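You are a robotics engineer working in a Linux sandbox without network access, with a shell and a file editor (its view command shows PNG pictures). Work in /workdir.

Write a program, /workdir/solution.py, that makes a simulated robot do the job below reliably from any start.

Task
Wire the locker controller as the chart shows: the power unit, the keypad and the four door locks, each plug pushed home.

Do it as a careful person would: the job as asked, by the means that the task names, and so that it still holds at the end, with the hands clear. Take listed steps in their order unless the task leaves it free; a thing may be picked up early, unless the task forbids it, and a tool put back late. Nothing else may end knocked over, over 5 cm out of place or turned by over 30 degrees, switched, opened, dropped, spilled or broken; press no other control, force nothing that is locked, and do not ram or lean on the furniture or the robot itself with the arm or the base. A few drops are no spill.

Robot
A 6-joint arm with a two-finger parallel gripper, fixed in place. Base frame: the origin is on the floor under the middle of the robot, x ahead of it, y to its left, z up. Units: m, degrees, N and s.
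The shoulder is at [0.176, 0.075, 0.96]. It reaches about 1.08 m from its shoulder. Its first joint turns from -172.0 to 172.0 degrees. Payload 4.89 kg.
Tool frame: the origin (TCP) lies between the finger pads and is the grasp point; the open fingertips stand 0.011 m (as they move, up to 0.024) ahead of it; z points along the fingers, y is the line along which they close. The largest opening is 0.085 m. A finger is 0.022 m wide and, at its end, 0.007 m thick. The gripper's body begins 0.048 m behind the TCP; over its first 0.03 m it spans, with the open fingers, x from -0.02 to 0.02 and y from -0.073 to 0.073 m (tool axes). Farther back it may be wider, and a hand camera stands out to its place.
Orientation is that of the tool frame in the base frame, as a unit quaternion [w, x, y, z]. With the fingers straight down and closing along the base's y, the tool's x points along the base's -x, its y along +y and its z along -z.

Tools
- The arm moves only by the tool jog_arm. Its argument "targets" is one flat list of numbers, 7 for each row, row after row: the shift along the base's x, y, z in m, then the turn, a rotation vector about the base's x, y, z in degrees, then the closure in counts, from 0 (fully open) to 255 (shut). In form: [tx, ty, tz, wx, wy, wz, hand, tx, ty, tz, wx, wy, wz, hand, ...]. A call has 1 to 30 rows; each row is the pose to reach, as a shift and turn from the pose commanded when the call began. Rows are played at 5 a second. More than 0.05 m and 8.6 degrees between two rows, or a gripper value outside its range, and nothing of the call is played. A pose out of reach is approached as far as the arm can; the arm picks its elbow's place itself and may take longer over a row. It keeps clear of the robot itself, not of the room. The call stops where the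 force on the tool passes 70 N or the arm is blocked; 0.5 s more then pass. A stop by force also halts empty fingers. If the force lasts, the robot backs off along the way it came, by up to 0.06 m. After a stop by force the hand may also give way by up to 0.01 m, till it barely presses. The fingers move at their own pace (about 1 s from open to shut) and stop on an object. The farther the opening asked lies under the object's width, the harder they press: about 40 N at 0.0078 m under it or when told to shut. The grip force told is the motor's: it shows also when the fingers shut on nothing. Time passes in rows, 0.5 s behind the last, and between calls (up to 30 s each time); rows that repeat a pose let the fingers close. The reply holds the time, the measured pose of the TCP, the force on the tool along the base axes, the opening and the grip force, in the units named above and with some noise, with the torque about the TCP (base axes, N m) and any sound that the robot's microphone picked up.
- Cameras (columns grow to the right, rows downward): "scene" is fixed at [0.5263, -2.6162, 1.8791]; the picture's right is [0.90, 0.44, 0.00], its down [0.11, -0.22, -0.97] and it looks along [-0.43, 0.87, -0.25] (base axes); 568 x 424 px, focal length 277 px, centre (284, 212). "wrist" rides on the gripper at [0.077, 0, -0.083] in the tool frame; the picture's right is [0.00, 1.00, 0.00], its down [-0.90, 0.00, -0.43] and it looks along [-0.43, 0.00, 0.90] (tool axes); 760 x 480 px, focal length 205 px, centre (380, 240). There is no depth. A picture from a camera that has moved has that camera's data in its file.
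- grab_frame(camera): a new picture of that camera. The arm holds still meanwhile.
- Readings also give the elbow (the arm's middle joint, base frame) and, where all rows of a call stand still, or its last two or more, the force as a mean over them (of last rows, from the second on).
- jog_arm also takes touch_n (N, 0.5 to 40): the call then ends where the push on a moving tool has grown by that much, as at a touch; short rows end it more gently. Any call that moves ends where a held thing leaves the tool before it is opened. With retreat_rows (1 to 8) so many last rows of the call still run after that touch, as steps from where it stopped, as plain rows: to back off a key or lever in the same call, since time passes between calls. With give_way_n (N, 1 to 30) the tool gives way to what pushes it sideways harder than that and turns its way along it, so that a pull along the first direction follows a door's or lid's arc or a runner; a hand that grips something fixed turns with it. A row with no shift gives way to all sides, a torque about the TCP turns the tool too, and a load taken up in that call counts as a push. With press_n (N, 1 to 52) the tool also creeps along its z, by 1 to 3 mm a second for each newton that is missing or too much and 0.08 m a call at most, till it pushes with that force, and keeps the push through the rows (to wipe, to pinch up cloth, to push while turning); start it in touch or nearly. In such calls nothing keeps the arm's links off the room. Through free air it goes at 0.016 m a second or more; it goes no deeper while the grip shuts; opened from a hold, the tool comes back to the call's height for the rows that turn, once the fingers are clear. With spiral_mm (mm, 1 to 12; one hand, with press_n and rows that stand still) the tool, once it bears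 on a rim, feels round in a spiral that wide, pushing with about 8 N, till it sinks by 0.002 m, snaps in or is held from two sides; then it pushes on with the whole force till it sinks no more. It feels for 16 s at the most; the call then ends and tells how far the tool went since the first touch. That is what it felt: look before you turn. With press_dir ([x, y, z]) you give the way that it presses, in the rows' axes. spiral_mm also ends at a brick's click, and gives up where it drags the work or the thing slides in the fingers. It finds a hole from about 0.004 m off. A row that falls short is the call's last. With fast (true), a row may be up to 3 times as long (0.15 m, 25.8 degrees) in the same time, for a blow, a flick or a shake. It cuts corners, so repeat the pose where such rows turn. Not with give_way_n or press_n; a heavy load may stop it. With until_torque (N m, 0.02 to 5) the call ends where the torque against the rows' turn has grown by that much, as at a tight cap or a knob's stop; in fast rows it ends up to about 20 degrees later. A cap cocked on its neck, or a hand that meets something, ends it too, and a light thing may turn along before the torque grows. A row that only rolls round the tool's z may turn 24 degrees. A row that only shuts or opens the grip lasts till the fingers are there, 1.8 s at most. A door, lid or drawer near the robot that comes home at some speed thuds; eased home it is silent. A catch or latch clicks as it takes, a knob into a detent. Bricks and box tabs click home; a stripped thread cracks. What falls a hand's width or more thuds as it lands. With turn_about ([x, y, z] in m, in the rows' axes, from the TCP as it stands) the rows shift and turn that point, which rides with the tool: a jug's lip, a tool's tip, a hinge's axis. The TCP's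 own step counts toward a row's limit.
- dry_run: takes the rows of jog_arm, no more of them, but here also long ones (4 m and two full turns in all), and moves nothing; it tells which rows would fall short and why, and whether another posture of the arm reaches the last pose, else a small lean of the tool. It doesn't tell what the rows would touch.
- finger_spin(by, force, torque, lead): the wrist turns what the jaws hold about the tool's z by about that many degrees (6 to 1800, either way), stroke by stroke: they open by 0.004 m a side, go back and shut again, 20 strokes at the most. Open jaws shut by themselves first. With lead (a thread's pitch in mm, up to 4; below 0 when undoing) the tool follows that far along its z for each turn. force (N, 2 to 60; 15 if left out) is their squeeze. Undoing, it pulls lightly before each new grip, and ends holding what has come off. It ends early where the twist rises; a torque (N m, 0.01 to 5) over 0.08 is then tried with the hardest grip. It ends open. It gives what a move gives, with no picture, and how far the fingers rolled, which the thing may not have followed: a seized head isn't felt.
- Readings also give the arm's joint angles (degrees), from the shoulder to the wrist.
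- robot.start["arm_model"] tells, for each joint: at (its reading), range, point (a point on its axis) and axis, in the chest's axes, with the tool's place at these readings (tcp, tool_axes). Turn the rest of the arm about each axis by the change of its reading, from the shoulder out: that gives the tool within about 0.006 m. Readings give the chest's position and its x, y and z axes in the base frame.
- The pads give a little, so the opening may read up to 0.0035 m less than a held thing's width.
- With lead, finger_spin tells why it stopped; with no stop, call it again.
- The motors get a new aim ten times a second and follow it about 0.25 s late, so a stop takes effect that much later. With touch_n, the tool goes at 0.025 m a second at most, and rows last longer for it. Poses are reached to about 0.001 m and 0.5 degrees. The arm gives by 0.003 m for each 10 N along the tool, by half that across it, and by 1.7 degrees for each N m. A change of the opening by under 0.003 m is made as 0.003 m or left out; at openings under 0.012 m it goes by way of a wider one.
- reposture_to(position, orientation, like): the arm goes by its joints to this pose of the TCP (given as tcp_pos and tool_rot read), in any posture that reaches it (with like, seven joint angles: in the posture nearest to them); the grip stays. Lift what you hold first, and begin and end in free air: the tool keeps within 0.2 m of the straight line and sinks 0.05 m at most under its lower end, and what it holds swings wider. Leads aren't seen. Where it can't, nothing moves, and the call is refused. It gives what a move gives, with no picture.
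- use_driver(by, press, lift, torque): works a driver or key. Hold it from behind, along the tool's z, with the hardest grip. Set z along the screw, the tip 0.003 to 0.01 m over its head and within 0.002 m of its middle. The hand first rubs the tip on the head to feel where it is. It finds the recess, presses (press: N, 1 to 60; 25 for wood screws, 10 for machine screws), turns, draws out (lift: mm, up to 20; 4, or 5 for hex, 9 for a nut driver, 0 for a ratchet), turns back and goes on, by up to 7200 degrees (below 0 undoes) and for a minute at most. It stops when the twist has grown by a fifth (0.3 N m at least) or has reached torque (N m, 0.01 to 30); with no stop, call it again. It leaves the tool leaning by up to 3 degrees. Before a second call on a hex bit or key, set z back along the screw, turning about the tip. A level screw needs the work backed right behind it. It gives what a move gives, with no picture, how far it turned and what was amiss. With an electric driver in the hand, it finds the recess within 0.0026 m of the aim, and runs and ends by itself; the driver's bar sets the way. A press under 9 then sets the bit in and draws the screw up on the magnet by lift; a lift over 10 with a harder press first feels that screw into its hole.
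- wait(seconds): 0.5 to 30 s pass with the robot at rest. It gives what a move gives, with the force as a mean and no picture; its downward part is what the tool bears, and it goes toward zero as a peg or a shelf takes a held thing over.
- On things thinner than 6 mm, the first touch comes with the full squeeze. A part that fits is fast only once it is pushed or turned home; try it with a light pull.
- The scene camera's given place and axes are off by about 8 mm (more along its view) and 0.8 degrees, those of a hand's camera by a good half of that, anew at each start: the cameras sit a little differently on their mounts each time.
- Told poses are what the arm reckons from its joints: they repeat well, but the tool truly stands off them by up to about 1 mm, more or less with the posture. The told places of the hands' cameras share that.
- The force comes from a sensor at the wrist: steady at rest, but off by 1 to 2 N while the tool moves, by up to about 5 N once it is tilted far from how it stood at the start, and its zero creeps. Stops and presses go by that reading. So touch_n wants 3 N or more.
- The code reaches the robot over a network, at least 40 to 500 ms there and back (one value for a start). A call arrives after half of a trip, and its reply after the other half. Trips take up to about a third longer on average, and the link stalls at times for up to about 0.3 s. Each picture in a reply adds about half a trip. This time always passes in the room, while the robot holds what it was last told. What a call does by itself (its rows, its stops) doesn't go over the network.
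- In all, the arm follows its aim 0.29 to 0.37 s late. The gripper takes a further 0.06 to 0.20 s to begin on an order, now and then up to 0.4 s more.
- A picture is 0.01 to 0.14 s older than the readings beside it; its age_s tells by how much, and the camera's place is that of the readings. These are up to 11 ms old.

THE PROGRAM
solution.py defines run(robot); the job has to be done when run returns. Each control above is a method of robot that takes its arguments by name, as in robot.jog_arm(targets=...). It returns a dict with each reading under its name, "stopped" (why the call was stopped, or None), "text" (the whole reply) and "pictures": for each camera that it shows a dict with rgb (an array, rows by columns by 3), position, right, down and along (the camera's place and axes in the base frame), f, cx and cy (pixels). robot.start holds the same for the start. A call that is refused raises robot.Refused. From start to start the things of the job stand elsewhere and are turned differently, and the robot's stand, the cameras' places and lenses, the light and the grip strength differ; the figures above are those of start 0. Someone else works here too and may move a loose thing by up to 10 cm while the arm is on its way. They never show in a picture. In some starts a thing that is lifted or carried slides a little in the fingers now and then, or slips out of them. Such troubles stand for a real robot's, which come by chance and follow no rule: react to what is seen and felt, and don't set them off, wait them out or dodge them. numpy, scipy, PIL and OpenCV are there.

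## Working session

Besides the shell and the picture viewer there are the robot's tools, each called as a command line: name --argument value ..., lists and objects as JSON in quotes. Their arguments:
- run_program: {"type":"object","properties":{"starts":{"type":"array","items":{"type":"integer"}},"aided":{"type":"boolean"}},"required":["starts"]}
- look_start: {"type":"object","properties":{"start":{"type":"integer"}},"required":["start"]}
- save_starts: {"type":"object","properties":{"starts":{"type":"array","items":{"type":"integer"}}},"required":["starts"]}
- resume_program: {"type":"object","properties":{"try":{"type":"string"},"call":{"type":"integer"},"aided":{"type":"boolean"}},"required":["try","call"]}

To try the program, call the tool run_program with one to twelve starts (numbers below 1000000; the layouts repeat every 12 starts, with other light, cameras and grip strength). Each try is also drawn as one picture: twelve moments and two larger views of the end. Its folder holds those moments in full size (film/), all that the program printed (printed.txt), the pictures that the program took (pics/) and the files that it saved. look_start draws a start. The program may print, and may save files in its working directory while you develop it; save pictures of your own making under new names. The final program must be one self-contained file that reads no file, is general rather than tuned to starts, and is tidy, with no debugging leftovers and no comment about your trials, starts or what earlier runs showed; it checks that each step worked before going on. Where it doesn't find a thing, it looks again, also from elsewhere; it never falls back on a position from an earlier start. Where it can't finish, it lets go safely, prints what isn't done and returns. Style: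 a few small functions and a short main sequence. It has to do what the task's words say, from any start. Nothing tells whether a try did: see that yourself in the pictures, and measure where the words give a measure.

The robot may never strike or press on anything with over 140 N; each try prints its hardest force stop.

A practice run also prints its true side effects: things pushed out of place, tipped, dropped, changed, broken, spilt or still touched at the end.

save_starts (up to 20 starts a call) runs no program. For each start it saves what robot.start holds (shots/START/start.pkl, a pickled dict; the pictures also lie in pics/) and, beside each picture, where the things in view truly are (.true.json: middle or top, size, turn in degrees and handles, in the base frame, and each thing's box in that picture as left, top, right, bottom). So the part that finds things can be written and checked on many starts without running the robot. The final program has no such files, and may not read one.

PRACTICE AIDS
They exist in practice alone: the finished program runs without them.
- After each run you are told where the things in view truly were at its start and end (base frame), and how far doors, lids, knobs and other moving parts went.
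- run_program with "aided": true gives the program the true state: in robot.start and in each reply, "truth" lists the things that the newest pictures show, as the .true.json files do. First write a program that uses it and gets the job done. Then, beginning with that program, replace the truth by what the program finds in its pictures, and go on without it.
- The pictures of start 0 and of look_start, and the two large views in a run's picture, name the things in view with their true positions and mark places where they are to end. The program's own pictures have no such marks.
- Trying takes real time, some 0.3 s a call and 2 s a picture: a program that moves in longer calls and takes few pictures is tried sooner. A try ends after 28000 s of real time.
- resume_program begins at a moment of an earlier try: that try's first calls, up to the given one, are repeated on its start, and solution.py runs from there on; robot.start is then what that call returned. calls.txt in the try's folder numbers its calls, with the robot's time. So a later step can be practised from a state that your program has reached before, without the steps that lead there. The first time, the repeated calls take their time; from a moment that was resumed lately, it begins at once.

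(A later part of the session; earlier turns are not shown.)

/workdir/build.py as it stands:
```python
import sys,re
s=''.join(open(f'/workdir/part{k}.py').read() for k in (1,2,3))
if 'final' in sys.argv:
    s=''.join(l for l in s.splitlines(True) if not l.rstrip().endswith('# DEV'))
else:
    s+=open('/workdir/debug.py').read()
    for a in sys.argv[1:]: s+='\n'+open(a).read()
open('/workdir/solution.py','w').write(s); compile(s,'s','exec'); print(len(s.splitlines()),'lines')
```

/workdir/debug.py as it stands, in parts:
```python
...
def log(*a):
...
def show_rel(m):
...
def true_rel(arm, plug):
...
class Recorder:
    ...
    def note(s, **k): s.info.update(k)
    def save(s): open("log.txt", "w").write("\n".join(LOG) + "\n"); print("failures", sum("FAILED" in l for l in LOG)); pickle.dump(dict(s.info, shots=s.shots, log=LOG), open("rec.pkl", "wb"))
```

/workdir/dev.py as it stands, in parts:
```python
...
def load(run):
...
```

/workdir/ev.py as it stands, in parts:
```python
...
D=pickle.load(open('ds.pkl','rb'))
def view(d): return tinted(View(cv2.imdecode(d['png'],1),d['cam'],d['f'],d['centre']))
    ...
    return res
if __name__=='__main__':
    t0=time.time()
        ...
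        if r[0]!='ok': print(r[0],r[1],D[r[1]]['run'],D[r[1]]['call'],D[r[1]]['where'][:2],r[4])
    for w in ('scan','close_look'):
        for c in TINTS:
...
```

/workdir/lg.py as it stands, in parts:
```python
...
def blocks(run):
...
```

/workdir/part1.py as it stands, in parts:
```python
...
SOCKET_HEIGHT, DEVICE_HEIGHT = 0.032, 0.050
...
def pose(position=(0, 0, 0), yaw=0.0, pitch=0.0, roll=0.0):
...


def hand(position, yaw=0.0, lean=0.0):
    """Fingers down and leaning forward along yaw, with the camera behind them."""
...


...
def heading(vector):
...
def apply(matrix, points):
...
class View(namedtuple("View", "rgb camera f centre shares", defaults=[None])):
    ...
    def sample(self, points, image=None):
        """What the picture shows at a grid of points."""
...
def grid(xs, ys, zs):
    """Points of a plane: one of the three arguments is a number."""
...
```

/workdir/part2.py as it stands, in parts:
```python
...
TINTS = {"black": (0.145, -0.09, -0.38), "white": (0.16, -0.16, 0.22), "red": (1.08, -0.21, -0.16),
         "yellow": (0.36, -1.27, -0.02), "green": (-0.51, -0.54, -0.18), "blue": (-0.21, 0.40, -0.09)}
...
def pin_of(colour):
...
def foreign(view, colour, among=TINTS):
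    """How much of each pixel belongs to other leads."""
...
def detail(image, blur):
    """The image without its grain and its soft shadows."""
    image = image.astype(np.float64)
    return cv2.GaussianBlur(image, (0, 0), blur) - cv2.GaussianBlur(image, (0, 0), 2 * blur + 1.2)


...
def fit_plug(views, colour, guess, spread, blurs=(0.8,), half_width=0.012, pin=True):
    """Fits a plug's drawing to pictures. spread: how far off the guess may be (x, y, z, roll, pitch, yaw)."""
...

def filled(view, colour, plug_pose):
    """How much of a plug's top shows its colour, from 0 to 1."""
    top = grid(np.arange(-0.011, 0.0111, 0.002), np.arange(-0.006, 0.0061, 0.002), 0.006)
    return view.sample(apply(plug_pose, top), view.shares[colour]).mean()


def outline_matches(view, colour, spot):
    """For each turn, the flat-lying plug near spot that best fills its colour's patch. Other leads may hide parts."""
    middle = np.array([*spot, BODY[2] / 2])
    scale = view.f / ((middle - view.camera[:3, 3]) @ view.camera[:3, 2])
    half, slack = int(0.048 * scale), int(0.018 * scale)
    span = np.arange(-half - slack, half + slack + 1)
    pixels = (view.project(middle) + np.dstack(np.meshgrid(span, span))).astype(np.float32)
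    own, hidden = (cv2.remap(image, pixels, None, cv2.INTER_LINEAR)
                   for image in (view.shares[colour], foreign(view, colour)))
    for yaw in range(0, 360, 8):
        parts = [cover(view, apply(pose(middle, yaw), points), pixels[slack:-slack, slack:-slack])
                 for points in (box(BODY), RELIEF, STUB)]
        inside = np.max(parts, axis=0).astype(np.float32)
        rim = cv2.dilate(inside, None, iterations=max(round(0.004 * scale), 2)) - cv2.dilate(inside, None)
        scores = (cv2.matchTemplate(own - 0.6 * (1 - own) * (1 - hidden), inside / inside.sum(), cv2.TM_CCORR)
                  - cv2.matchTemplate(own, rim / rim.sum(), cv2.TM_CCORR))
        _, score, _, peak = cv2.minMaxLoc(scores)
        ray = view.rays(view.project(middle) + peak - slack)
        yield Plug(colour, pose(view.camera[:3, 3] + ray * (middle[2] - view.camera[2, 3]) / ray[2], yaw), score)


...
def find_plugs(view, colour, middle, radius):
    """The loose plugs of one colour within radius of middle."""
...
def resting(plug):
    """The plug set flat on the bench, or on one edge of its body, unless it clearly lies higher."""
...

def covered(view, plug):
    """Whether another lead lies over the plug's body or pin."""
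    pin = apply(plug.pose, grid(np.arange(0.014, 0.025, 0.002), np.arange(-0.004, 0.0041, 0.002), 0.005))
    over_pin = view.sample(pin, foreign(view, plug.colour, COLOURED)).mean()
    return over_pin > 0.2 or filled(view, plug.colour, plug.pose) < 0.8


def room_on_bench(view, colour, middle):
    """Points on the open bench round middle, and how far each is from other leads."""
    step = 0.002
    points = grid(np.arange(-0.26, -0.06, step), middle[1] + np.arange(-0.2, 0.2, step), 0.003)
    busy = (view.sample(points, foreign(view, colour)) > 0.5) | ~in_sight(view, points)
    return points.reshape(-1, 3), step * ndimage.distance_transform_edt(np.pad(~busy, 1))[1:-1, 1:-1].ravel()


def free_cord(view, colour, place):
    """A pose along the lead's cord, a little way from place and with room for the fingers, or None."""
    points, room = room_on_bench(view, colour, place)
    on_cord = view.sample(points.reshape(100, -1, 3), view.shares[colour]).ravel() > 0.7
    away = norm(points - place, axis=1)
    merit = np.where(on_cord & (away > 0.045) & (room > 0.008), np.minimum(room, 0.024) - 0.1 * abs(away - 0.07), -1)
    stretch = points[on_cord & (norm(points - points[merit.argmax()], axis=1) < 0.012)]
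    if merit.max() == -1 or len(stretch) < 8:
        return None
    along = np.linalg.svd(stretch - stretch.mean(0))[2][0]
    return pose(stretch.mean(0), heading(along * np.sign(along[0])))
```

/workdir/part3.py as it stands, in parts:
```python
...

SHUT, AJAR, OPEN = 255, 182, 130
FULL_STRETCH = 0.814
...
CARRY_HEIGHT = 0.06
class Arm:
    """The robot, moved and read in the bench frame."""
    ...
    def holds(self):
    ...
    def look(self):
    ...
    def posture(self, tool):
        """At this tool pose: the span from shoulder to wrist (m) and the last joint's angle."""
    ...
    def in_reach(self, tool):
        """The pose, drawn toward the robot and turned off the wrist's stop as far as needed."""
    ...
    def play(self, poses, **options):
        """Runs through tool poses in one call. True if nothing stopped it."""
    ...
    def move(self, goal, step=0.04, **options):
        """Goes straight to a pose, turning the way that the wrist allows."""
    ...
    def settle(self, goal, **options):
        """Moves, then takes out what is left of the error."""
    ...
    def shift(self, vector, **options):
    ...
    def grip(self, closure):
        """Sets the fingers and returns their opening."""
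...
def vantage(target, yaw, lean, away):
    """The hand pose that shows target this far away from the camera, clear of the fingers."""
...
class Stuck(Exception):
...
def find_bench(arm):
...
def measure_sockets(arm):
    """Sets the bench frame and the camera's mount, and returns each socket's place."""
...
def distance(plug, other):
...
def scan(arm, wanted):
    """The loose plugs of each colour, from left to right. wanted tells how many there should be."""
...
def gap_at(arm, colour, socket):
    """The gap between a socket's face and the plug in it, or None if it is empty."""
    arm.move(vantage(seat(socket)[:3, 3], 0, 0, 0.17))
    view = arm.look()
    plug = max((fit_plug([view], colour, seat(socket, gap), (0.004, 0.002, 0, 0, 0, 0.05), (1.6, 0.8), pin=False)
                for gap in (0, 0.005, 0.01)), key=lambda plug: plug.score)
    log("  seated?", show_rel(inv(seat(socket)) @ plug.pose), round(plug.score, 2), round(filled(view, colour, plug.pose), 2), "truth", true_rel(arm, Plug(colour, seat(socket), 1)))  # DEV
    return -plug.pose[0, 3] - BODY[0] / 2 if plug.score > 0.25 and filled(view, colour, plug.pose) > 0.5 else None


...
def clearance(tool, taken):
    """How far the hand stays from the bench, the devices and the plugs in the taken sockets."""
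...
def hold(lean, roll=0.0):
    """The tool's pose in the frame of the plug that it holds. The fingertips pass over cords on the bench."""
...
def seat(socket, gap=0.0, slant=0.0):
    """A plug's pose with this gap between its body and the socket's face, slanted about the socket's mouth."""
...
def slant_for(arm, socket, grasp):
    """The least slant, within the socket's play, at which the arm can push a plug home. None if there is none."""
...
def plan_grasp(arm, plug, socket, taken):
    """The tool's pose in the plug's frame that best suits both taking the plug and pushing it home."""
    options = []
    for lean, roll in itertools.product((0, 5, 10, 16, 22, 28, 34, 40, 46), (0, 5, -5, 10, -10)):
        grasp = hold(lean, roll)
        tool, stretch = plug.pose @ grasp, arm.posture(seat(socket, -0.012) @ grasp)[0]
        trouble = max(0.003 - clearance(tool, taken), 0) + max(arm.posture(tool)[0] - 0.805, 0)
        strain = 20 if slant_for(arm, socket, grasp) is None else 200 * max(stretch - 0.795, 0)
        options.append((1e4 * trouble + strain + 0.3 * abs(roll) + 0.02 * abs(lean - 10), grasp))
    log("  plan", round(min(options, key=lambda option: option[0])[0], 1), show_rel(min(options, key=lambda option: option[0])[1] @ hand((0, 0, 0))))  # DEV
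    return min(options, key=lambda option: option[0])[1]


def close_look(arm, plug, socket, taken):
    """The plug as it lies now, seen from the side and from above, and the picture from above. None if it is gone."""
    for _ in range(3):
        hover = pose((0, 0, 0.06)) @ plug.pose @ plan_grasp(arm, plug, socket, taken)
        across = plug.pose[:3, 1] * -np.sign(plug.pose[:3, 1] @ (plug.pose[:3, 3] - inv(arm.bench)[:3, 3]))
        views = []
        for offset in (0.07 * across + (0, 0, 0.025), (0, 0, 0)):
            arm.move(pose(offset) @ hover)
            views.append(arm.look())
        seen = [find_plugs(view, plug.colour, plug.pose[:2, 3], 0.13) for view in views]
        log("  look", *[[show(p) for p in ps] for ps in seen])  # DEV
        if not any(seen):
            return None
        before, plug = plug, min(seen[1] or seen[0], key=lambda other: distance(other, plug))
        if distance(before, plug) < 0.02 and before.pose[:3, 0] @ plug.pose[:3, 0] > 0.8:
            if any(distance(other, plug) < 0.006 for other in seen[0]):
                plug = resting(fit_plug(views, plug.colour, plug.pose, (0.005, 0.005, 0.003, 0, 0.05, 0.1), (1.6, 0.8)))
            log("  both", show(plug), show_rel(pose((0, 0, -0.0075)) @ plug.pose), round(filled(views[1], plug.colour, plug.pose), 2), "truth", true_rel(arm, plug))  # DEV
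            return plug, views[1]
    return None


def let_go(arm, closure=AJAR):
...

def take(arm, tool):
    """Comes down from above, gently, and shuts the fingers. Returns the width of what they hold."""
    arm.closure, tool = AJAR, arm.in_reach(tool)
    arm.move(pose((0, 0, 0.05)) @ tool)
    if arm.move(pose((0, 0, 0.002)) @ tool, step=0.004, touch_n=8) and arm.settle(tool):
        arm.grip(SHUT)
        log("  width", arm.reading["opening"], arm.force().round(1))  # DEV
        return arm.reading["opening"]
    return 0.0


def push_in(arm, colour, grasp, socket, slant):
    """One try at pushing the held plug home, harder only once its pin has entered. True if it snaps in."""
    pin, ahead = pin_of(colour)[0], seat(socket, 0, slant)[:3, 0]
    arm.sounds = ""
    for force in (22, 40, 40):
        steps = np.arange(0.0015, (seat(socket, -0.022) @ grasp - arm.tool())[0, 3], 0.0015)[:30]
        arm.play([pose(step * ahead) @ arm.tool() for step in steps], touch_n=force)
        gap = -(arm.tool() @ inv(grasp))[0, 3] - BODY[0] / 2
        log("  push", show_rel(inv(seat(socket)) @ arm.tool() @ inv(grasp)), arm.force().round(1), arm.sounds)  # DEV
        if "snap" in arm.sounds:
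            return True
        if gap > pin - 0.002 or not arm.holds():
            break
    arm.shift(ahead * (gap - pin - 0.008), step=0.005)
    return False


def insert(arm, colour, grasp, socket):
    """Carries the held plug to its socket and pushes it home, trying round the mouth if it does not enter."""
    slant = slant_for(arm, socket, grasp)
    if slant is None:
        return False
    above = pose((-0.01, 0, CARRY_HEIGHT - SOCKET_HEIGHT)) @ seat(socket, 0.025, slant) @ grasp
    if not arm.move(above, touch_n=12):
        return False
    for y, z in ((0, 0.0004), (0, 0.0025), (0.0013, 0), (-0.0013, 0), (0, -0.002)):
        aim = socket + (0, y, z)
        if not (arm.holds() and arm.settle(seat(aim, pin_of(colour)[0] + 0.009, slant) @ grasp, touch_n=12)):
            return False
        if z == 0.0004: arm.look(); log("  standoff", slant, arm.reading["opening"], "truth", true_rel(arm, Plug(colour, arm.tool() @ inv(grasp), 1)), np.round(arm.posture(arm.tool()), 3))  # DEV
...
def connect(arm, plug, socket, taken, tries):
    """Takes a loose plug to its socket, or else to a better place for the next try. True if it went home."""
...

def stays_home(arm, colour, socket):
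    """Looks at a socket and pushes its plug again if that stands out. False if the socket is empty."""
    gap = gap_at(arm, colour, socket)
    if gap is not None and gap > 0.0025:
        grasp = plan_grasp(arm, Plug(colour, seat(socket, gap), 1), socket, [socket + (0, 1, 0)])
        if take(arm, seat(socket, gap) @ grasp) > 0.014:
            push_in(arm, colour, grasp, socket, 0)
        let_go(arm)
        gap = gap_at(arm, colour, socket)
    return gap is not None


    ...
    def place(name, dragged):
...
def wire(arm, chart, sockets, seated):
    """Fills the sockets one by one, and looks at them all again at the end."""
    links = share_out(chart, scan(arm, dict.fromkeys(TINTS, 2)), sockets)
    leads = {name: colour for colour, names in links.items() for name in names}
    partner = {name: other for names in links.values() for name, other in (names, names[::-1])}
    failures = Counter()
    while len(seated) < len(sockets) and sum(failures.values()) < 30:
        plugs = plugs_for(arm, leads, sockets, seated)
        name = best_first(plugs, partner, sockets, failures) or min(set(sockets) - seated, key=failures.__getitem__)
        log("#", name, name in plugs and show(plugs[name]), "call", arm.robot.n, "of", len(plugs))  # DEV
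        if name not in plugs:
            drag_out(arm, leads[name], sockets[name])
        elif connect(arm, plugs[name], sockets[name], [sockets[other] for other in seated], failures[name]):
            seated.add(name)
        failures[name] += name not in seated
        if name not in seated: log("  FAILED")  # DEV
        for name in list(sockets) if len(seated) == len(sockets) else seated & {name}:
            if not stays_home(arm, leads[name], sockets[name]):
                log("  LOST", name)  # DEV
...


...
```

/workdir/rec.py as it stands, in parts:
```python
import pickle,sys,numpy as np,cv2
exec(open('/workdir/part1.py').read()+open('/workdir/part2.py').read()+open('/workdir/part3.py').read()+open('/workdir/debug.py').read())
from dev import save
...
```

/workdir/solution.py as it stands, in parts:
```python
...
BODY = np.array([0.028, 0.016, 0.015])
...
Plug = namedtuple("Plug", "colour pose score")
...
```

View /workdir/pics/v.png

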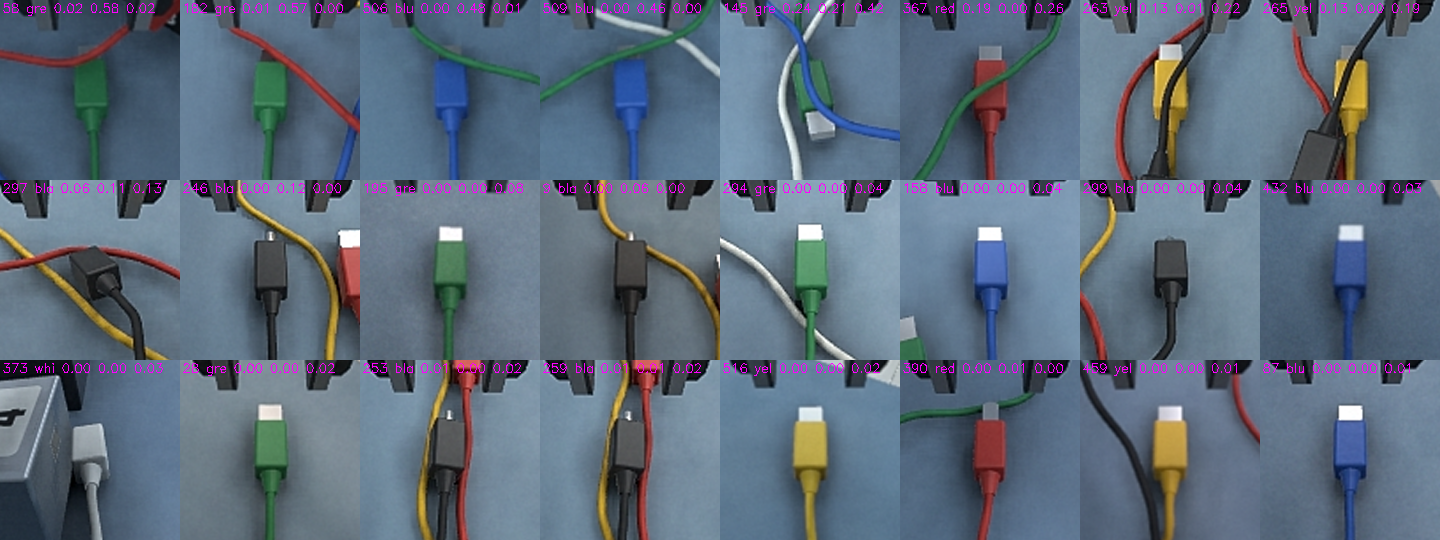

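```bash
cd /workdir && export OMP_NUM_THREADS=1 && python3 - <<'E' | cut -c1-170
from lg import blocks
for b in blocks('012_start12'):
    if b.startswith('# POWER') and int(b.split('call ')[1].split()[0])>300: print('\n'.join(l for l in b.split('\n') if not l.startswith('order')))
E
python3 rec.py 012_start12 | cut -c1-900
```

```text
# POWER black(-60,190,158d s0.67) call 321 of 10
  look ['black(-63,191,159d s0.41)'] ['black(-61,196,178d s0.27)']
  both black(-57,194,172d s0.29) [-56.6 193.8 7.1 y171.7 p6.6 r-0.4] 0.83 truth [4.5 0.5 1.4 y-7 t49]
  plan 0.0 [-5.2 0.0 22.1 y0.0 p-10.0 r0.0]
  width 0.0166 [-0.6 -1.5  1. ]
  lifted 0.0166
  standoff 0 0.0166 truth [13.4 -0.2 3.2 y-3 t59] [  0.536 -40.343]
  push [-18.7 -1.3 0.7 y-0.0 p1.1 r0.0] [-1.6  0.5  1. ] 
  push [-16.6 -0.1 0.6 y0.1 p1.2 r-0.0] [0.1 0.  0. ] 
  push [-16.3 -0.0 -0.9 y-0.1 p0.7 r0.4] [-2.3 -0.4  0.2] 
  push [-15.9 -0.2 0.1 y0.3 p1.0 r-0.2] [-1.1 -0.1 -0.2] 
  push [-16.0 -0.6 0.2 y-0.3 p0.8 r0.4] [-3.  -0.3  0.3] 
  put down at [-0.11   0.194]
   stopped: row 13: the force on the tool changed by as much as was asked; the commanded pose now lie [ 0.4 -0.2  1. ] {'touch_n': 8} call 367
  FAILED
# POWER black(-112,125,-166d s0.67) call 655 of 2
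  look ['black(-111,129,-149d s0.47)'] ['black(-112,132,-130d s0.38)']
  both black(-109,132,-125d s0.10) [-109.0 132.0 5.3 y-125.3 p-2.4 r-0.1] 0.92 truth [3.1 -2.6 0.6 y-18 t57]
  plan 0.0 [-5.2 0.0 22.1 y0.0 p-10.0 r0.0]
  width 0.0158 [-0.7 -0.8  0.5]
  lifted 0.0158
  standoff 0 0.0158 truth [4.3 0.1 1.0 y-0 t55] [  0.537 -40.256]
  push [-9.8 0.9 -0.1 y-0.0 p0.6 r0.1] [-3.  -0.7 -0.4] 
  push [-10.0 0.3 -0.1 y-0.1 p0.5 r0.1] [-2.8 -0.6 -0.4] 
  push [-9.8 -0.0 -0.6 y-0.3 p0.5 r0.2] [-3.3  0.2  0.1] 
  push [-9.9 0.3 -0.3 y0.2 p0.6 r0.2] [-3.6 -0.8 -0.8] 
  push [-9.9 0.4 0.1 y0.1 p1.1 r0.0] [-4.  -0.1  0.1] 
  put down at [-0.154  0.122]
   stopped: row 13: the force on the tool changed by as much as was asked; the commanded pose now lie [-0.8 -0.6  0.1] {'touch_n': 8} call 698
  FAILED
# POWER black(-163,101,-97d s0.85) call 706 of 2
  look ['black(-162,101,-101d s0.83)'] ['black(-164,102,-96d s0.68)']
  both black(-163,102,-95d s0.75) [-163.5 102.3 3.0 y-94.8 p16.2 r0.1] 0.8 truth [-0.3 -0.3 -0.1 y-0 t74]
  plan 0.0 [-5.2 0.0 22.1 y0.0 p-10.0 r0.0]
  drag black [-152.3 146.6 3.0 y56.4] call 713
  width 0.0025 [ 0.  -1.6  1.5]
  FAILED
# POWER black(-202,132,-120d s0.76) call 729 of 2
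  look ['black(-201,134,-122d s0.63)'] ['black(-201,135,-119d s0.49)']
  both black(-201,135,-119d s0.73) [-201.0 134.7 2.2 y-118.9 p9.1 r0.0] 0.51 truth [-0.7 -0.8 -1.4 y-0 t82]
  plan 0.0 [-5.2 0.0 22.1 y0.0 p-10.0 r0.0]
  drag black [-152.9 181.6 3.0 y-1.7] call 736
  width 0.0025 [-1.3 -0.6  0.3]
  FAILED
# POWER black(-201,145,-126d s0.72) call 752 of 2
  look ['black(-200,146,-128d s0.56)'] ['black(-200,147,-125d s0.42)']
  both black(-200,147,-125d s0.74) [-199.9 146.9 2.5 y-124.7 p10.2 r0.0] 0.48 truth [-0.4 -1.0 -0.6 y-0 t81]
  plan 0.0 [-5.2 0.0 22.1 y0.0 p-10.0 r0.0]
  width 0.0158 [-1.6 -0.8  0.5]
  lifted 0.0158
  standoff 0 0.0158 truth [-0.8 0.4 -1.2 y0 t91] [  0.536 -40.165]
  push [0.6 0.6 -0.0 y0.1 p0.6 r-0.1] [-3.4 -1.8 -0.6]  snap
  seated? [0.1 -0.1 0.0 y-0.1] 0.42 1.0 truth [-0.5 0.7 -0.5 y0 t90]
2fi 4fi 6st 8st 11me 13me 15me 17me 19me 21me 23me 25me 27me 29me 31me 33me 35sc 37sc 39sc 41sc 43sc 45sc 48cl 50cl 61in 94pu 100sc 102sc 104sc 107cl 109cl 118in 141pu 147sc 149sc 151sc 154cl 156cl 158dr 170sc 172sc 174sc 177cl 179cl 182cl 184cl 187cl 189cl 191sc 193sc 195sc 198cl 200cl 203cl 205cl 208cl 210cl 212dr 222sc 224sc 226sc 228sc 230sc 232sc 234sc 236sc 238sc 240sc 242sc 245cl 247cl 249dr 261sc 263sc 265sc 268cl 270cl 281in 286ga 288sc 290sc 292sc 296cl 298cl 310in 315ga 317sc 319sc 321sc 325cl 327cl 340in 364pu 372sc 374sc 376sc 379cl 381cl 383dr 393sc 395sc 397sc 400cl 402cl 411in 417ga 419sc 421sc 423sc 426cl 428cl 438in 460pu 466sc 468sc 470sc 473cl 475cl 485in 490ga 492sc 494sc 496sc 499cl 501cl 513in 518ga 520sc 522sc 524sc 527cl 529cl 540in 545ga 547sc 549sc 551sc 554cl 556cl 564in 569ga 571sc 573sc 575sc 578cl 580cl 590in 596ga 598sc 600sc 602sc 605cl 607cl 617in 622ga 
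```

```bash
cd /workdir && export OMP_NUM_THREADS=1 && cat > t17.py <<'E'
from ev import *
def tipped(view, plug, pitch):
    eye = view.camera[:3, 3]
    height = BODY[2] / 2 + BODY[0] / 2 * abs(np.sin(np.radians(pitch))) * 0.8
    return pose(eye + (plug.pose[:3, 3] - eye) * (height - eye[2]) / (plug.pose[2, 3] - eye[2]), heading(plug.pose[:, 0]), pitch)
def job(i):
    d=D[i]; vs=[view(D[i-1]),view(d)]; c=d['cs'][0]
    P=find_plugs(vs[1],c,d['mid'],d['rad'])
    if not P: return None
    p=min(P,key=lambda p:norm(p.pose[:2,3]-d['mid']))
    t=min([Plug(*q) for q in d['plugs'] if q[0]==c],key=lambda q:distance(q,p))
    t0=time.time()
    F=[fit_plug(vs,c,tipped(vs[1],p,a),(0.005,0.005,0.003,0,0.1,0.1),(1.6,0.8)) for a in (0,20,40,-20)]
    return i,d['run'],c,t.score,[(round(f.score,2),round(-np.degrees(np.arcsin(f.pose[2,0]))),round(1000*norm(f.pose[:3,3]-t.pose[:3,3]),1)) for f in F],round(time.time()-t0,1)
if __name__=='__main__':
    idx=[i for i,d in enumerate(D) if d['where']=='close_look' and D[i-1]['where']=='close_look' and d['call']-D[i-1]['call']==2]
    with mp.Pool(2) as p: res=[r for r in p.map(job,idx,4) if r]
    print(len(res),np.mean([r[-1] for r in res]))
    for r in res:
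        b=max(r[4])
        if r[3]<86 or r[4][0][0]<0.55 or b[0]>r[4][0][0]+0.02: print(str(r).replace('np.float64',''))
E
python3 t17.py
```

```text
multiprocessing.pool.RemoteTraceback: 
"""
Traceback (most recent call last):
  File "/workdir/t17.py", line 11, in job
    t=min([Plug(*q) for q in d['plugs'] if q[0]==c],key=lambda q:distance(q,p))
ValueError: min() iterable argument is empty
"""

The above exception was the direct cause of the following exception:

Traceback (most recent call last):
  File "/workdir/t17.py", line 17, in <module>
    with mp.Pool(2) as p: res=[r for r in p.map(job,idx,4) if r]
                                          ~~~~~^^^^^^^^^^^
ValueError: min() iterable argument is empty
```

```bash
cd /workdir && export OMP_NUM_THREADS=1 && sed -i "s/    if not P: return None/    if not P or not any(q[0]==c for q in d['plugs']): return None/" t17.py && python3 t17.py
```

```text
185 0.6962162162162161
(36, '011_start1', 'black', 90, [((0.71), 0, (2.3)), ((0.71), 0, (2.3)), ((0.76), 0, (2.2)), ((0.71), 0, (2.3))], 0.6)
(38, '011_start1', 'black', 90, [((0.58), 1, (0.4)), ((0.58), 1, (0.4)), ((0.61), 2, (0.6)), ((0.58), 1, (0.4))], 0.7)
(58, '011_start1', 'green', 90, [((0.5), -2, (2.1)), ((0.29), 19, (1.0)), ((0.3), 23, (1.8)), ((0.49), -2, (2.1))], 0.6)
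(70, '011_start10', 'black', 90, [((0.72), -2, (0.6)), ((0.72), -2, (0.6)), ((0.75), -1, (0.5)), ((0.72), -2, (0.6))], 0.6)
(107, '011_start4', 'black', 90, [((0.62), 1, (2.3)), ((0.62), 1, (2.3)), ((0.66), 1, (2.3)), ((0.62), 1, (2.3))], 0.6)
(137, '011_start4', 'blue', 90, [((0.66), -2, (0.5)), ((0.69), -2, (0.4)), ((0.48), 18, (0.9)), ((0.66), -2, (0.5))], 0.7)
(151, '011_start7', 'black', 90, [((0.74), -1, (1.0)), ((0.74), -1, (1.0)), ((0.77), 1, (0.8)), ((0.74), -1, (1.0))], 0.7)
(170, '011_start7', 'yellow', 84, [((0.74), 5, (1.0)), ((0.74), 6, (1.0)), ((0.6), 36, (4.4)), ((0.74), 6, (1.0))], 0.7)
(175, '011_start7', 'blue', 90, [((0.7), -3, (0.7)), ((0.73), -3, (0.7)), ((0.54), 8, (0.6)), ((0.7), -3, (0.7))], 0.7)
(182, '011_start7', 'green', 83, [((0.51), 4, (1.0)), ((0.51), 5, (1.1)), ((0.34), 20, (1.2)), ((0.51), 5, (1.0))], 0.7)
(214, '011_start9', 'red', 90, [((0.66), -2, (1.7)), ((0.66), -2, (1.7)), ((0.76), -2, (1.6)), ((0.66), -2, (1.7))], 0.6)
(216, '011_start9', 'blue', 90, [((0.62), -3, (1.9)), ((0.65), -3, (1.9)), ((0.42), 26, (1.6)), ((0.62), -3, (1.9))], 0.7)
(218, '011_start9', 'red', 90, [((0.61), -2, (2.7)), ((0.61), -2, (2.7)), ((0.69), -2, (2.6)), ((0.61), -2, (2.7))], 0.6)
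(249, '012_start12', 'black', 89, [((0.51), 2, (4.6)), ((0.51), 2, (4.5)), ((0.27), 23, (3.1)), ((0.44), 1, (4.4))], 0.9)
(251, '012_start12', 'black', 89, [((0.5), 6, (1.5)), ((0.5), 6, (1.6)), ((0.49), 6, (2.0)), ((0.61), 17, (10.7))], 0.9)
(253, '012_start12', 'black', 89, [((0.46), 3, (5.1)), ((0.47), 2, (5.1)), ((0.27), 22, (2.3)), ((0.46), 2, (4.9))], 0.8)
(255, '012_start12', 'black', 89, [((0.47), 1, (3.2)), ((0.47), 2, (3.5)), ((0.34), 21, (2.4)), ((0.46), 2, (3.8))], 0.9)
(257, '012_start12', 'black', 89, [((0.46), 6, (0.6)), ((0.46), 8, (1.1)), ((0.46), 6, (0.8)), ((0.58), 14, (9.3))], 0.8)
(259, '012_start12', 'black', 89, [((0.5), 2, (3.7)), ((0.49), 2, (3.8)), ((0.26), 29, (1.9)), ((0.49), 2, (3.6))], 0.8)
(263, '012_start12', 'yellow', 90, [((0.26), 3, (2.7)), ((0.28), 3, (2.8)), ((0.21), 43, (14.7)), ((0.26), 2, (2.8))], 0.7)
(265, '012_start12', 'yellow', 90, [((0.27), 1, (2.7)), ((0.27), 1, (2.7)), ((0.28), 36, (6.0)), ((0.27), 1, (2.7))], 0.6)
(268, '012_start12', 'black', 90, [((0.7), 0, (1.6)), ((0.71), 0, (1.6)), ((0.73), 2, (1.5)), ((0.7), 0, (1.6))], 0.7)
(277, '012_start12', 'white', 84, [((0.67), 5, (1.4)), ((0.68), 5, (1.3)), ((0.25), 57, (1.8)), ((0.32), -5, (2.8))], 1.0)
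(297, '012_start12', 'black', 57, [((0.53), 29, (1.5)), ((0.2), 14, (3.2)), ((0.41), 26, (3.1)), ((0.14), 2, (5.8))], 1.1)
(299, '012_start12', 'black', 74, [((0.75), 16, (0.7)), ((0.75), 16, (0.7)), ((0.75), 16, (0.7)), ((0.75), 16, (0.7))], 0.7)
(302, '012_start12', 'black', 82, [((0.73), 9, (0.8)), ((0.73), 9, (0.8)), ((0.57), 21, (1.4)), ((0.73), 9, (0.8))], 0.6)
(304, '012_start12', 'black', 81, [((0.74), 10, (1.5)), ((0.74), 10, (1.5)), ((0.53), 25, (1.0)), ((0.74), 10, (1.5))], 0.6)
(355, '012_start16', 'black', 90, [((0.49), 4, (2.3)), ((0.48), 4, (2.3)), ((0.48), 5, (2.4)), ((0.49), 4, (2.3))], 0.7)
(370, '012_start16', 'green', 90, [((0.5), -1, (1.9)), ((0.51), -1, (1.9)), ((0.12), 33, (15.5)), ((0.5), -1, (1.9))], 0.7)
(373, '012_start16', 'white', 85, [((0.79), 5, (2.3)), ((0.8), 5, (2.3)), ((0.39), 33, (13.8)), ((0.79), 5, (2.3))], 0.7)
(397, '012_start16', 'red', 90, [((0.54), -1, (2.3)), ((0.54), -1, (2.4)), ((0.42), 38, (1.9)), ((0.54), -1, (2.3))], 0.6)
(402, '012_start16', 'red', 82, [((0.76), 8, (2.1)), ((0.76), 8, (2.1)), ((0.4), 34, (5.3)), ((0.77), 8, (2.1))], 0.7)
(412, '012_start17', 'black', 90, [((0.65), 2, (0.9)), ((0.65), 2, (0.9)), ((0.68), 3, (0.8)), ((0.65), 2, (0.9))], 0.7)
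(445, '012_start19', 'black', 90, [((0.76), -1, (1.0)), ((0.76), -1, (1.0)), ((0.79), 5, (1.0)), ((0.76), -1, (1.0))], 0.7)
(484, '012_start15', 'black', 90, [((0.67), 2, (1.1)), ((0.67), 2, (1.1)), ((0.71), 2, (1.1)), ((0.67), 2, (1.1))], 0.7)
(499, '012_start15', 'green', 90, [((0.6), -3, (1.7)), ((0.64), -3, (1.8)), ((0.38), 21, (0.9)), ((0.6), -3, (1.8))], 0.7)
```

```bash
cd /workdir && export OMP_NUM_THREADS=1 && cat > t17.py <<'E'
from ev import *
def job(i):
    d=D[i]; vs=[view(D[i-1]),view(d)]; c=d['cs'][0]
    P=find_plugs(vs[1],c,d['mid'],d['rad'])
    if not P or not any(q[0]==c for q in d['plugs']): return None
    p=min(P,key=lambda p:norm(p.pose[:2,3]-d['mid']))
    t=min([Plug(*q) for q in d['plugs'] if q[0]==c],key=lambda q:distance(q,p))
    F=[fit_plug(vs,c,p.pose,sp,bl) for sp,bl in (((0.005,0.005,0.003,0,0.05,0.1),(1.6,0.8)),((0.005,0.005,0.003,0,0.12,0.1),(1.6,0.8)),((0.005,0.005,0.004,0,0.12,0.15),(2.4,1.6,0.8)))]
    F=[resting(f) for f in F]
    return i,c,t.score,np.array([(f.score,-np.degrees(np.arcsin(f.pose[2,0])),*(1000*(inv(f.pose)@t.pose)[:3,3]),heading((inv(f.pose)@t.pose)[:,0])) for f in F])
if __name__=='__main__':
    idx=[i for i,d in enumerate(D) if d['where']=='close_look' and D[i-1]['where']=='close_look' and d['call']-D[i-1]['call']==2]
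    with mp.Pool(2) as p: res=[r for r in p.map(job,idx,4) if r]
    np.set_printoptions(suppress=True,linewidth=150)
    A=np.array([r[3] for r in res if r[2]>=89 and abs(r[3][0,5])<20]); print(A.shape); print(A.mean(0).round(2)); print(A.std(0).round(2)); print(abs(A-np.median(A,0)).max(0).round(1))
    for r in res:
        if r[2]<80 or np.ptp(r[3][:,1])>3 or np.ptp(r[3][:,2])>2: print(r[:3],*r[3].round(1))
E
python3 t17.py
```

```text
(170, 3, 6)
[[ 0.75  0.23  1.06  0.11 -0.58 -0.06]
 [ 0.75  0.24  1.06  0.11 -0.58 -0.07]
 [ 0.75  0.23  1.06  0.11 -0.58 -0.06]]
[[0.12 0.96 0.71 0.66 0.61 1.37]
 [0.12 0.98 0.72 0.66 0.61 1.38]
 [0.12 0.97 0.71 0.66 0.61 1.37]]
[[ 0.5  7.5  2.4  2.   2.6 15.2]
 [ 0.5  7.7  2.4  2.   2.6 15.2]
 [ 0.5  7.7  2.2  2.   2.7 15.2]]
(297, 'black', 57) [ 0.5 28.8  1.1 -0.9 -0.5 -2.7] [ 0.5 28.9  1.  -1.  -0.5 -2.8] [ 0.5 28.7  1.  -0.9 -0.5 -2.5]
(299, 'black', 74) [ 0.8 16.2  0.6 -0.3  0.2 -0.2] [ 0.8 16.2  0.6 -0.3  0.2 -0.2] [ 0.8 16.2  0.6 -0.3  0.2 -0.2]
```

```bash
cd /workdir && export OMP_NUM_THREADS=1 && python3 - <<'E'
import re
s=open('part2.py').read()
a=s.index('def filled('); b=s.index('def outline_matches')
s=s[:a]+'''def on_top(view, plug_pose, shares):
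    """The mean of a colour's shares over a plug's top."""
    top = grid(np.arange(-0.011, 0.0111, 0.002), np.arange(-0.006, 0.0061, 0.002), 0.0065)
    return view.sample(apply(plug_pose, top), shares).mean()


'''+s[b:]
a=s.index('def covered('); b=s.index('def room_on_bench')
s=s[:a]+s[b:]
s=s.replace("heading(along * np.sign(along[0]))","heading(along if along[0] > 0 else -along)")
open('part2.py','w').write(s)

s=open('part3.py').read()
s=s.replace('round(filled(view, colour, plug.pose), 2)','round(on_top(view, plug.pose, view.shares[colour]), 2)')
s=s.replace('round(filled(views[1], plug.colour, plug.pose), 2)','round(on_top(views[1], plug.pose, foreign(views[1], plug.colour)), 2)')
s=s.replace('''    return -plug.pose[0, 3] - BODY[0] / 2 if plug.score > 0.25 and filled(view, colour, plug.pose) > 0.5 else None
''','''    there = plug.score > 0.25 and on_top(view, plug.pose, view.shares[colour]) > 0.5
    return -plug.pose[0, 3] - BODY[0] / 2 if there else None
''')
s=s.replace('''        grasp = hold(lean, roll)
        tool, stretch = plug.pose @ grasp, arm.posture(seat(socket, -0.012) @ grasp)[0]
''','''        tool, stretch = plug.pose @ hold(lean, roll), arm.posture(seat(socket, -0.012) @ hold(lean))[0]
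''')
s=s.replace('''slant_for(arm, socket, grasp) is None else 200''','''slant_for(arm, socket, hold(lean)) is None else 200''')
s=s.replace('''0.02 * abs(lean - 10), grasp))''','''0.02 * abs(lean - 10), hold(lean, roll)))''')
a=s.index('def take('); b=s.index('def stays_home')
s=s[:a]+'''def take(arm, tool):
    """Comes down gently, to the pose or onto a cord just above it, and shuts the fingers. Returns the width held."""
    arm.closure, tool = AJAR, arm.in_reach(tool)
    arm.move(pose((0, 0, 0.05)) @ tool)
    if arm.move(pose((0, 0, 0.002)) @ tool, step=0.004, touch_n=8):
        arm.settle(tool, touch_n=15)
    log("  take", show_rel(inv(tool) @ arm.tool()))  # DEV
    return arm.grip(SHUT) if norm(arm.tool()[:3, 3] - tool[:3, 3]) < 0.005 else 0.0


def push_in(arm, colour, grasp, socket, slant):
    """Pushes the held plug, harder only once its pin has entered. It ends "home", "jammed" or "outside"."""
    pin, ahead = pin_of(colour)[0], seat(socket, 0, slant)[:3, 0]
    arm.sounds, outcome = "", "jammed"
    for force in (22, 40, 40):
        steps = np.arange(0.0015, max((seat(socket, -0.022) @ grasp - arm.tool())[0, 3], 0.002), 0.0015)[:30]
        arm.play([pose(step * ahead) @ arm.tool() for step in steps], touch_n=force)
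        gap = -(arm.tool() @ inv(grasp))[0, 3] - BODY[0] / 2
        log("  push", show_rel(inv(seat(socket)) @ arm.tool() @ inv(grasp)), arm.force().round(1), arm.sounds)  # DEV
        if "snap" in arm.sounds:
            return "home"
        if gap > pin - 0.002 or not arm.holds():
            outcome = "outside"
            break
    arm.shift(ahead * (gap - pin - 0.008), step=0.005)
    return outcome


def insert(arm, colour, grasp, socket):
    """Carries the held plug to its socket and pushes it home, trying round the mouth if it does not enter."""
    slant = slant_for(arm, socket, grasp)
    if slant is None or not arm.move(pose((-0.01, 0, CARRY_HEIGHT - SOCKET_HEIGHT)) @ seat(socket, 0.025, slant) @ grasp,
                                     touch_n=12):
        return False
    for y, z in ((0, 0), (0.0013, 0), (-0.0013, 0), (0, 0.002), (0, -0.002), (0.0026, 0), (-0.0026, 0)):
        aim = socket + (0, y, z + 0.0004)
        if not (arm.holds() and arm.settle(seat(aim, pin_of(colour)[0] + 0.009, slant) @ grasp, touch_n=12)):
            break
        if y == z == 0: arm.look(); log("  standoff", slant, arm.reading["opening"], "truth", true_rel(arm, Plug(colour, arm.tool() @ inv(grasp), 1)), np.round(arm.posture(arm.tool()), 3))  # DEV
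        outcome = push_in(arm, colour, grasp, aim, slant)
        if outcome != "outside":
            return outcome == "home"
    return False


def free_spot(view, plug):
    """A flat pose on the open bench near the plug, turned as the plug is."""
    wish = np.array([min(plug.pose[0, 3], -0.12), np.clip(plug.pose[1, 3], -0.33, 0.4), 0])
    points, room = room_on_bench(view, plug.colour, wish)
    spot = points[np.argmax(np.minimum(room, 0.028) - 0.15 * norm(points - wish, axis=1))]
    return pose((*spot[:2], BODY[2] / 2), heading(plug.pose[:, 0]))


def put_down(arm, spot, grasp):
    """Lowers the held plug to a pose on the bench."""
    log("  put down at", show_rel(spot))  # DEV
    arm.shift((0, 0, max(CARRY_HEIGHT - (arm.tool() @ inv(grasp))[2, 3], 0)), touch_n=15)
    arm.move(pose((0, 0, 0.04)) @ spot @ grasp, touch_n=15)
    arm.move(spot @ grasp, step=0.004, touch_n=8)


def roll_over(arm, plug, spot):
    """Gives a plug a quarter turn about its length: held by its top, it is stood on an edge past its tipping point."""
    grasp = hand((-0.002, 0, BODY[2] / 2 + 0.019))
    on_edge = min((pose((0, 0, 0.003)) @ spot @ pose(roll=roll) for roll in (54, -54)),
                  key=lambda option: arm.posture(option @ grasp)[0])
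    if take(arm, plug.pose @ grasp) > 0.013:
        put_down(arm, on_edge, grasp)
        arm.grip(LOOSE)
        arm.move(arm.tool() @ pose((0, 0, -0.03)), step=0.004)
    let_go(arm)


def drag_out(arm, colour, place):
    """Pulls a plug that is hard to get at into the open, by a free stretch of its cord."""
    arm.move(vantage((np.clip(place[0], -0.14, -0.08), place[1], 0), 0, 0, 0.24))
    cord = free_cord(arm.look(), colour, place)
    log("  drag", colour, cord is not None and show_rel(cord), "call", arm.robot.n)  # DEV
    if cord is None:
        return
    away = (cord[:3, 3] - place) * (1, 1, 0)
    pull = 0.07 * away / norm(away) - (0.04, 0, 0)
    pull[0] = max(pull[0], -0.25 - cord[0, 3])
    if 0.002 < take(arm, hand(cord[:3, 3] * (1, 1, 0) + (0, 0, 0.0252), heading(cord[:, 0]))) < 0.007:
        log("  width", arm.reading["opening"], arm.force().round(1))  # DEV
        arm.shift((0, 0, 0.012), touch_n=10)
        arm.shift(pull, step=0.008, touch_n=10)
    let_go(arm)


def lift(arm, plug, taken):
    """Draws the held plug back from under any cord on its pin, then raises it."""
    back = pose((0, 0, 0.004) - 0.018 * plug.pose[:3, 0] * (1, 1, 0)) @ arm.tool()
    if clearance(back, taken) > 0.003:
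        arm.move(back, step=0.01, touch_n=10)
    return arm.shift((0, 0, CARRY_HEIGHT - plug.pose[2, 3]), touch_n=10) and arm.holds()


def pick_up(arm, plug, socket, taken, misses):
    """Lifts a plug and returns the grasp and a spot to put it back. Or else readies it for the next try."""
    arm.closure = AJAR
    arm.move(pose((0, 0, 0.12)) @ plug.pose @ hold(10))
    plug, view = close_look(arm, plug, socket, taken) or (plug, None)
    if view is None and misses % 3 != 2:
        return None
    grasp = plan_grasp(arm, plug, socket, taken)
    tool = plug.pose @ grasp
    blocked = clearance(tool, taken) < 0 or arm.posture(tool)[0] > FULL_STRETCH
    if blocked or misses % 3 == 2 or (misses % 3 == 0 and on_top(view, plug.pose, foreign(view, plug.colour)) > 0.1):
        return drag_out(arm, plug.colour, plug.pose[:3, 3])
    width = take(arm, tool)
    log("  width", width, arm.force().round(1))  # DEV
    grasp = inv(plug.pose) @ pose((0, 0, arm.tool()[2, 3] - tool[2, 3])) @ tool
    if 0.014 < width < 0.0153 and plug.colour != "black":
        let_go(arm)
        return roll_over(arm, plug, free_spot(view, plug))
    if 0.014 < width < 0.0185 and lift(arm, plug, taken):
        log("  lifted", arm.reading["opening"])  # DEV
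        return grasp, free_spot(view, plug)
    return let_go(arm)


def deliver(arm, colour, socket, grasp, spot):
    """Plugs the held plug in, or else lays it on the spot. True if it went home."""
    home = insert(arm, colour, grasp, socket)
    if not home and arm.holds():
        put_down(arm, spot, grasp)
    let_go(arm, AJAR if home else OPEN)
    return home


'''+s[b:]
s=s.replace("SHUT, AJAR, OPEN = 255, 182, 130","SHUT, LOOSE, AJAR, OPEN = 255, 198, 182, 130")
s=s.replace("    failures = Counter()\n","    failures, misses = Counter(), Counter()\n")
s=s.replace('''        elif connect(arm, plugs[name], sockets[name], [sockets[other] for other in seated], failures[name]):
            seated.add(name)
''','''        else:
            held = pick_up(arm, plugs[name], sockets[name], [sockets[other] for other in seated], misses[name])
            misses[name] = 0 if held else misses[name] + 1
            if held and deliver(arm, leads[name], sockets[name], *held):
                seated.add(name)
''')
open('part3.py','w').write(s)
E
cat > x1.py <<'E'
def run(robot):
    robot = Recorder(robot)
    arm = Arm(robot)
    try:
        arm.bench = find_bench(arm)
        arm.move(hand((-0.05, 0, 0.2), 0, 20))
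        sockets = measure_sockets(arm)
        robot.note(bench=arm.bench, mount=arm.mount, sockets=sockets)
        loose = scan(arm, dict.fromkeys(TINTS, 2))
        for colour, names in (("red", ["B", "lock 1"]), ("white", ["KEYS"])):
            plug = min(loose[colour], key=lambda p: abs(p.pose[1, 3]))
            socket = sockets[names[0]]
            for k in range(4):
                log("# roll", k, "call", robot.n)
                arm.closure = AJAR
                arm.move(pose((0, 0, 0.12)) @ plug.pose @ hold(10))
                plug, view = close_look(arm, plug, socket, [])
                grasp = plan_grasp(arm, plug, socket, [])
                w = take(arm, plug.pose @ grasp)
                log("  width", w)
                if k >= 2 and w > 0.0153:
                    lift(arm, plug, [])
                    if deliver(arm, colour, socket, grasp, free_spot(view, plug)): break
                    arm.move(pose((0, 0, 0.12)) @ plug.pose @ hold(10))
                    plug, view = close_look(arm, plug, socket, [])
                else:
                    let_go(arm)
                roll_over(arm, plug, free_spot(view, plug))
    finally:
        robot.save()
E
python3 build.py x1.py
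```

```text
1018 lines
```

run_program --starts '[14]' --aided true

```text
start 14: the program ran to its end; ended at 421 s after 191 calls; force stops 0; side effects: none; picture: runs/013_start14/film.png
truly, at the start (base frame, m): black lead middle [0.645, 0.34, 0.743]; black plug middle [0.52, 0.477, 0.747], turned 42.0 degrees; black plug middle [0.768, 0.201, 0.747], turned -138.0 degrees; white lead middle [0.925, -0.021, 0.743]; white plug middle [0.783, 0.098, 0.747], turned 50.0 degrees; white plug middle [1.066, -0.141, 0.747], turned -130.0 degrees; red lead middle [0.513, 0.277, 0.743]; red plug middle [0.377, 0.407, 0.747], turned 46.0 degrees; red plug middle [0.647, 0.147, 0.747], turned -134.0 degrees; yellow lead middle [0.422, 0.33, 0.743]; yellow plug middle [0.301, 0.474, 0.747], turned 43.0 degrees; yellow plug middle [0.558, 0.2, 0.747], turned -137.0 degrees; green lead middle [0.814, 0.013, 0.743]; green plug middle [0.704, 0.166, 0.747], turned 40.0 degrees; green plug middle [0.943, -0.123, 0.747], turned -140.0 degrees; blue lead middle [0.882, -0.108, 0.743]
truly, at the end (base frame, m): black lead middle [0.645, 0.34, 0.743]; black plug middle [0.768, 0.201, 0.747], turned -138.0 degrees; white lead middle [0.889, 0.003, 0.75]; white plug middle [0.867, 0.159, 0.772], turned -45.0 degrees; red lead middle [0.615, 0.24, 0.75]; red plug middle [0.783, 0.246, 0.772], turned -45.0 degrees; green lead middle [0.814, 0.013, 0.743]; green plug middle [0.704, 0.166, 0.747], turned 40.0 degrees; wiring chart middle [1.058, 0.383, 0.873], turned -39.0 degrees
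failures 0
```

```bash
cd /workdir && export OMP_NUM_THREADS=1 && python3 lg.py a 013_start14 | cut -c1-170; tail -12 runs/013_start14/log.txt | cut -c1-170;  python3 rec.py 013_start14
```

```text
== 013_start14
# roll 0 call 35
  look ['red(-179,49,-89d s1.04)'] ['red(-178,49,-89d s1.06)']
  both red(-178,48,-89d s0.82) [-178.4 48.3 0.0 y-89.0] 0.0 truth [0.4 0.5 -1.1 y0 t90]
  plan 0.0 [-5.2 0.0 22.1 y0.0 p-10.0 r0.0]
  take [-0.2 -0.1 -0.5 y-0.2 p-0.1 r-0.0]
  width 0.016
  take [0.8 -0.5 0.2 y0.1 p-0.5 r0.0]
  put down at [-202.0 64.3 10.5 y-89.0 p0.0 r54.0]
# roll 1 call 61
  look ['red(-200,58,-97d s1.05)'] ['red(-200,59,-96d s1.15)']
  look ['red(-200,59,-97d s1.03)'] ['red(-200,59,-97d s1.09)']
  both red(-200,59,-97d s0.84) [-200.2 58.7 0.0 y-96.8] 0.0 truth [0.1 0.5 -1.1 y-0 t90]
  plan 0.0 [-5.2 0.0 22.1 y0.0 p-10.0 r0.0]
  take [-0.5 -0.4 -0.6 y0.1 p-0.4 r0.3]
  width 0.016
  take [0.0 -0.5 -0.4 y0.1 p0.1 r0.1]
  put down at [-232.0 80.7 10.5 y-96.8 p0.0 r54.0]
# roll 2 call 91
  look ['red(-231,78,-102d s0.91)'] ['red(-232,78,-96d s0.87)']
  look ['red(-231,78,-104d s0.84)'] ['red(-231,79,-99d s0.87)']
  both red(-231,78,-99d s0.85) [-231.1 78.0 2.6 y-99.0 p10.8 r0.0] 0.0 truth [-0.3 0.3 -0.5 y0 t79]
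  plan 0.0 [-5.2 0.0 22.1 y0.0 p-10.0 r0.0]
  take [0.0 0.4 0.2 y-0.3 p0.3 r0.1]
  width 0.016
  standoff 0 0.016 truth [-0.2 0.4 -1.4 y-0 t90] [  0.593 -39.715]
  push [0.6 -0.2 0.1 y0.2 p0.7 r-0.4] [-0.7  0.4  0. ]  snap
# roll 0 call 114
  look ['white(-117,-84,95d s1.10)'] ['white(-117,-84,95d s1.05)']
  both white(-117,-84,95d s0.90) [-116.8 -83.7 0.0 y94.9] 0.0 truth [-0.1 -0.4 -1.1 y0 t90]
  plan 0.0 [-5.2 0.0 22.1 y0.0 p-10.0 r0.0]
  take [0.5 0.9 0.2 y0.3 p-0.4 r0.0]
  width 0.016
  take [0.7 -0.1 0.2 y0.2 p0.2 r-0.2]
  put down at [-128.0 -129.7 10.5 y94.9 p0.0 r-54.0]
   stopped: row 12: the force on the tool changed by as much as was asked; the commanded pose now lie [5.2 0.1 2.3] {'touch_n': 8} call 136
# roll 1 call 140
  look ['white(-125,-125,95d s1.13)'] ['white(-125,-124,95d s1.04)']
  look ['white(-125,-125,95d s1.11)'] ['white(-125,-125,95d s1.07)']
  both white(-125,-126,95d s0.91) [-124.9 -125.6 0.0 y95.4] 0.0 truth [0.7 -0.1 -1.1 y-0 t90]
  plan 0.0 [-5.2 0.0 22.1 y0.0 p-10.0 r0.0]
  take [0.0 0.0 0.1 y0.4 p0.5 r-0.2]
  width 0.016
  take [-0.7 0.0 0.1 y-0.0 p0.2 r-0.3]
  put down at [-144.0 -149.6 10.5 y95.4 p0.0 r-54.0]
# roll 2 call 168
  look ['white(-140,-146,96d s1.14)'] ['white(-140,-146,96d s1.12)']
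  look ['white(-140,-146,96d s1.10)'] ['white(-140,-146,96d s1.07)']
  both white(-140,-146,96d s0.90) [-140.0 -146.0 0.0 y96.2] 0.0 truth [0.6 -0.4 -1.1 y-0 t90]
  plan 0.0 [-5.2 0.0 22.1 y0.0 p-10.0 r0.0]
  take [0.1 0.1 0.1 y-0.2 p0.3 r0.1]
  width 0.016
  standoff 0 0.016 truth [0.5 -0.5 -1.2 y1 t90] [  0.662 -46.692]
  push [0.2 -0.3 -0.2 y0.2 p0.6 r-0.1] [-0.4  0.5  0.2]  snap

  put down at [-144.0 -149.6 10.5 y95.4 p0.0 r-54.0]
# roll 2 call 168
  plan 0.0 [-5.2 0.0 22.1 y0.0 p-10.0 r0.0]
  look ['white(-140,-146,96d s1.14)'] ['white(-140,-146,96d s1.12)']
  plan 0.0 [-5.2 0.0 22.1 y0.0 p-10.0 r0.0]
  look ['white(-140,-146,96d s1.10)'] ['white(-140,-146,96d s1.07)']
  both white(-140,-146,96d s0.90) [-140.0 -146.0 0.0 y96.2 p0.0 r0.0] 0.0 truth [0.6 -0.4 -1.1 y-0 t90]
  plan 0.0 [-5.2 0.0 22.1 y0.0 p-10.0 r0.0]
  take [0.1 0.1 0.1 y-0.2 p0.3 r0.1]
  width 0.016
  standoff 0 0.016 truth [0.5 -0.5 -1.2 y1 t90] [  0.662 -46.692]
  push [0.2 -0.3 -0.2 y0.2 p0.6 r-0.1] [-0.4  0.5  0.2]  snap
2fi 4fi 7me 9me 11me 13me 15me 17me 19me 21me 23me 25me 27me 29me 31sc 33sc 35sc 38cl 40cl 64cl 66cl 68cl 70cl 94cl 96cl 98cl 100cl 111in 117cl 119cl 143cl 145cl 147cl 149cl 171cl 173cl 175cl 177cl 188in
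```

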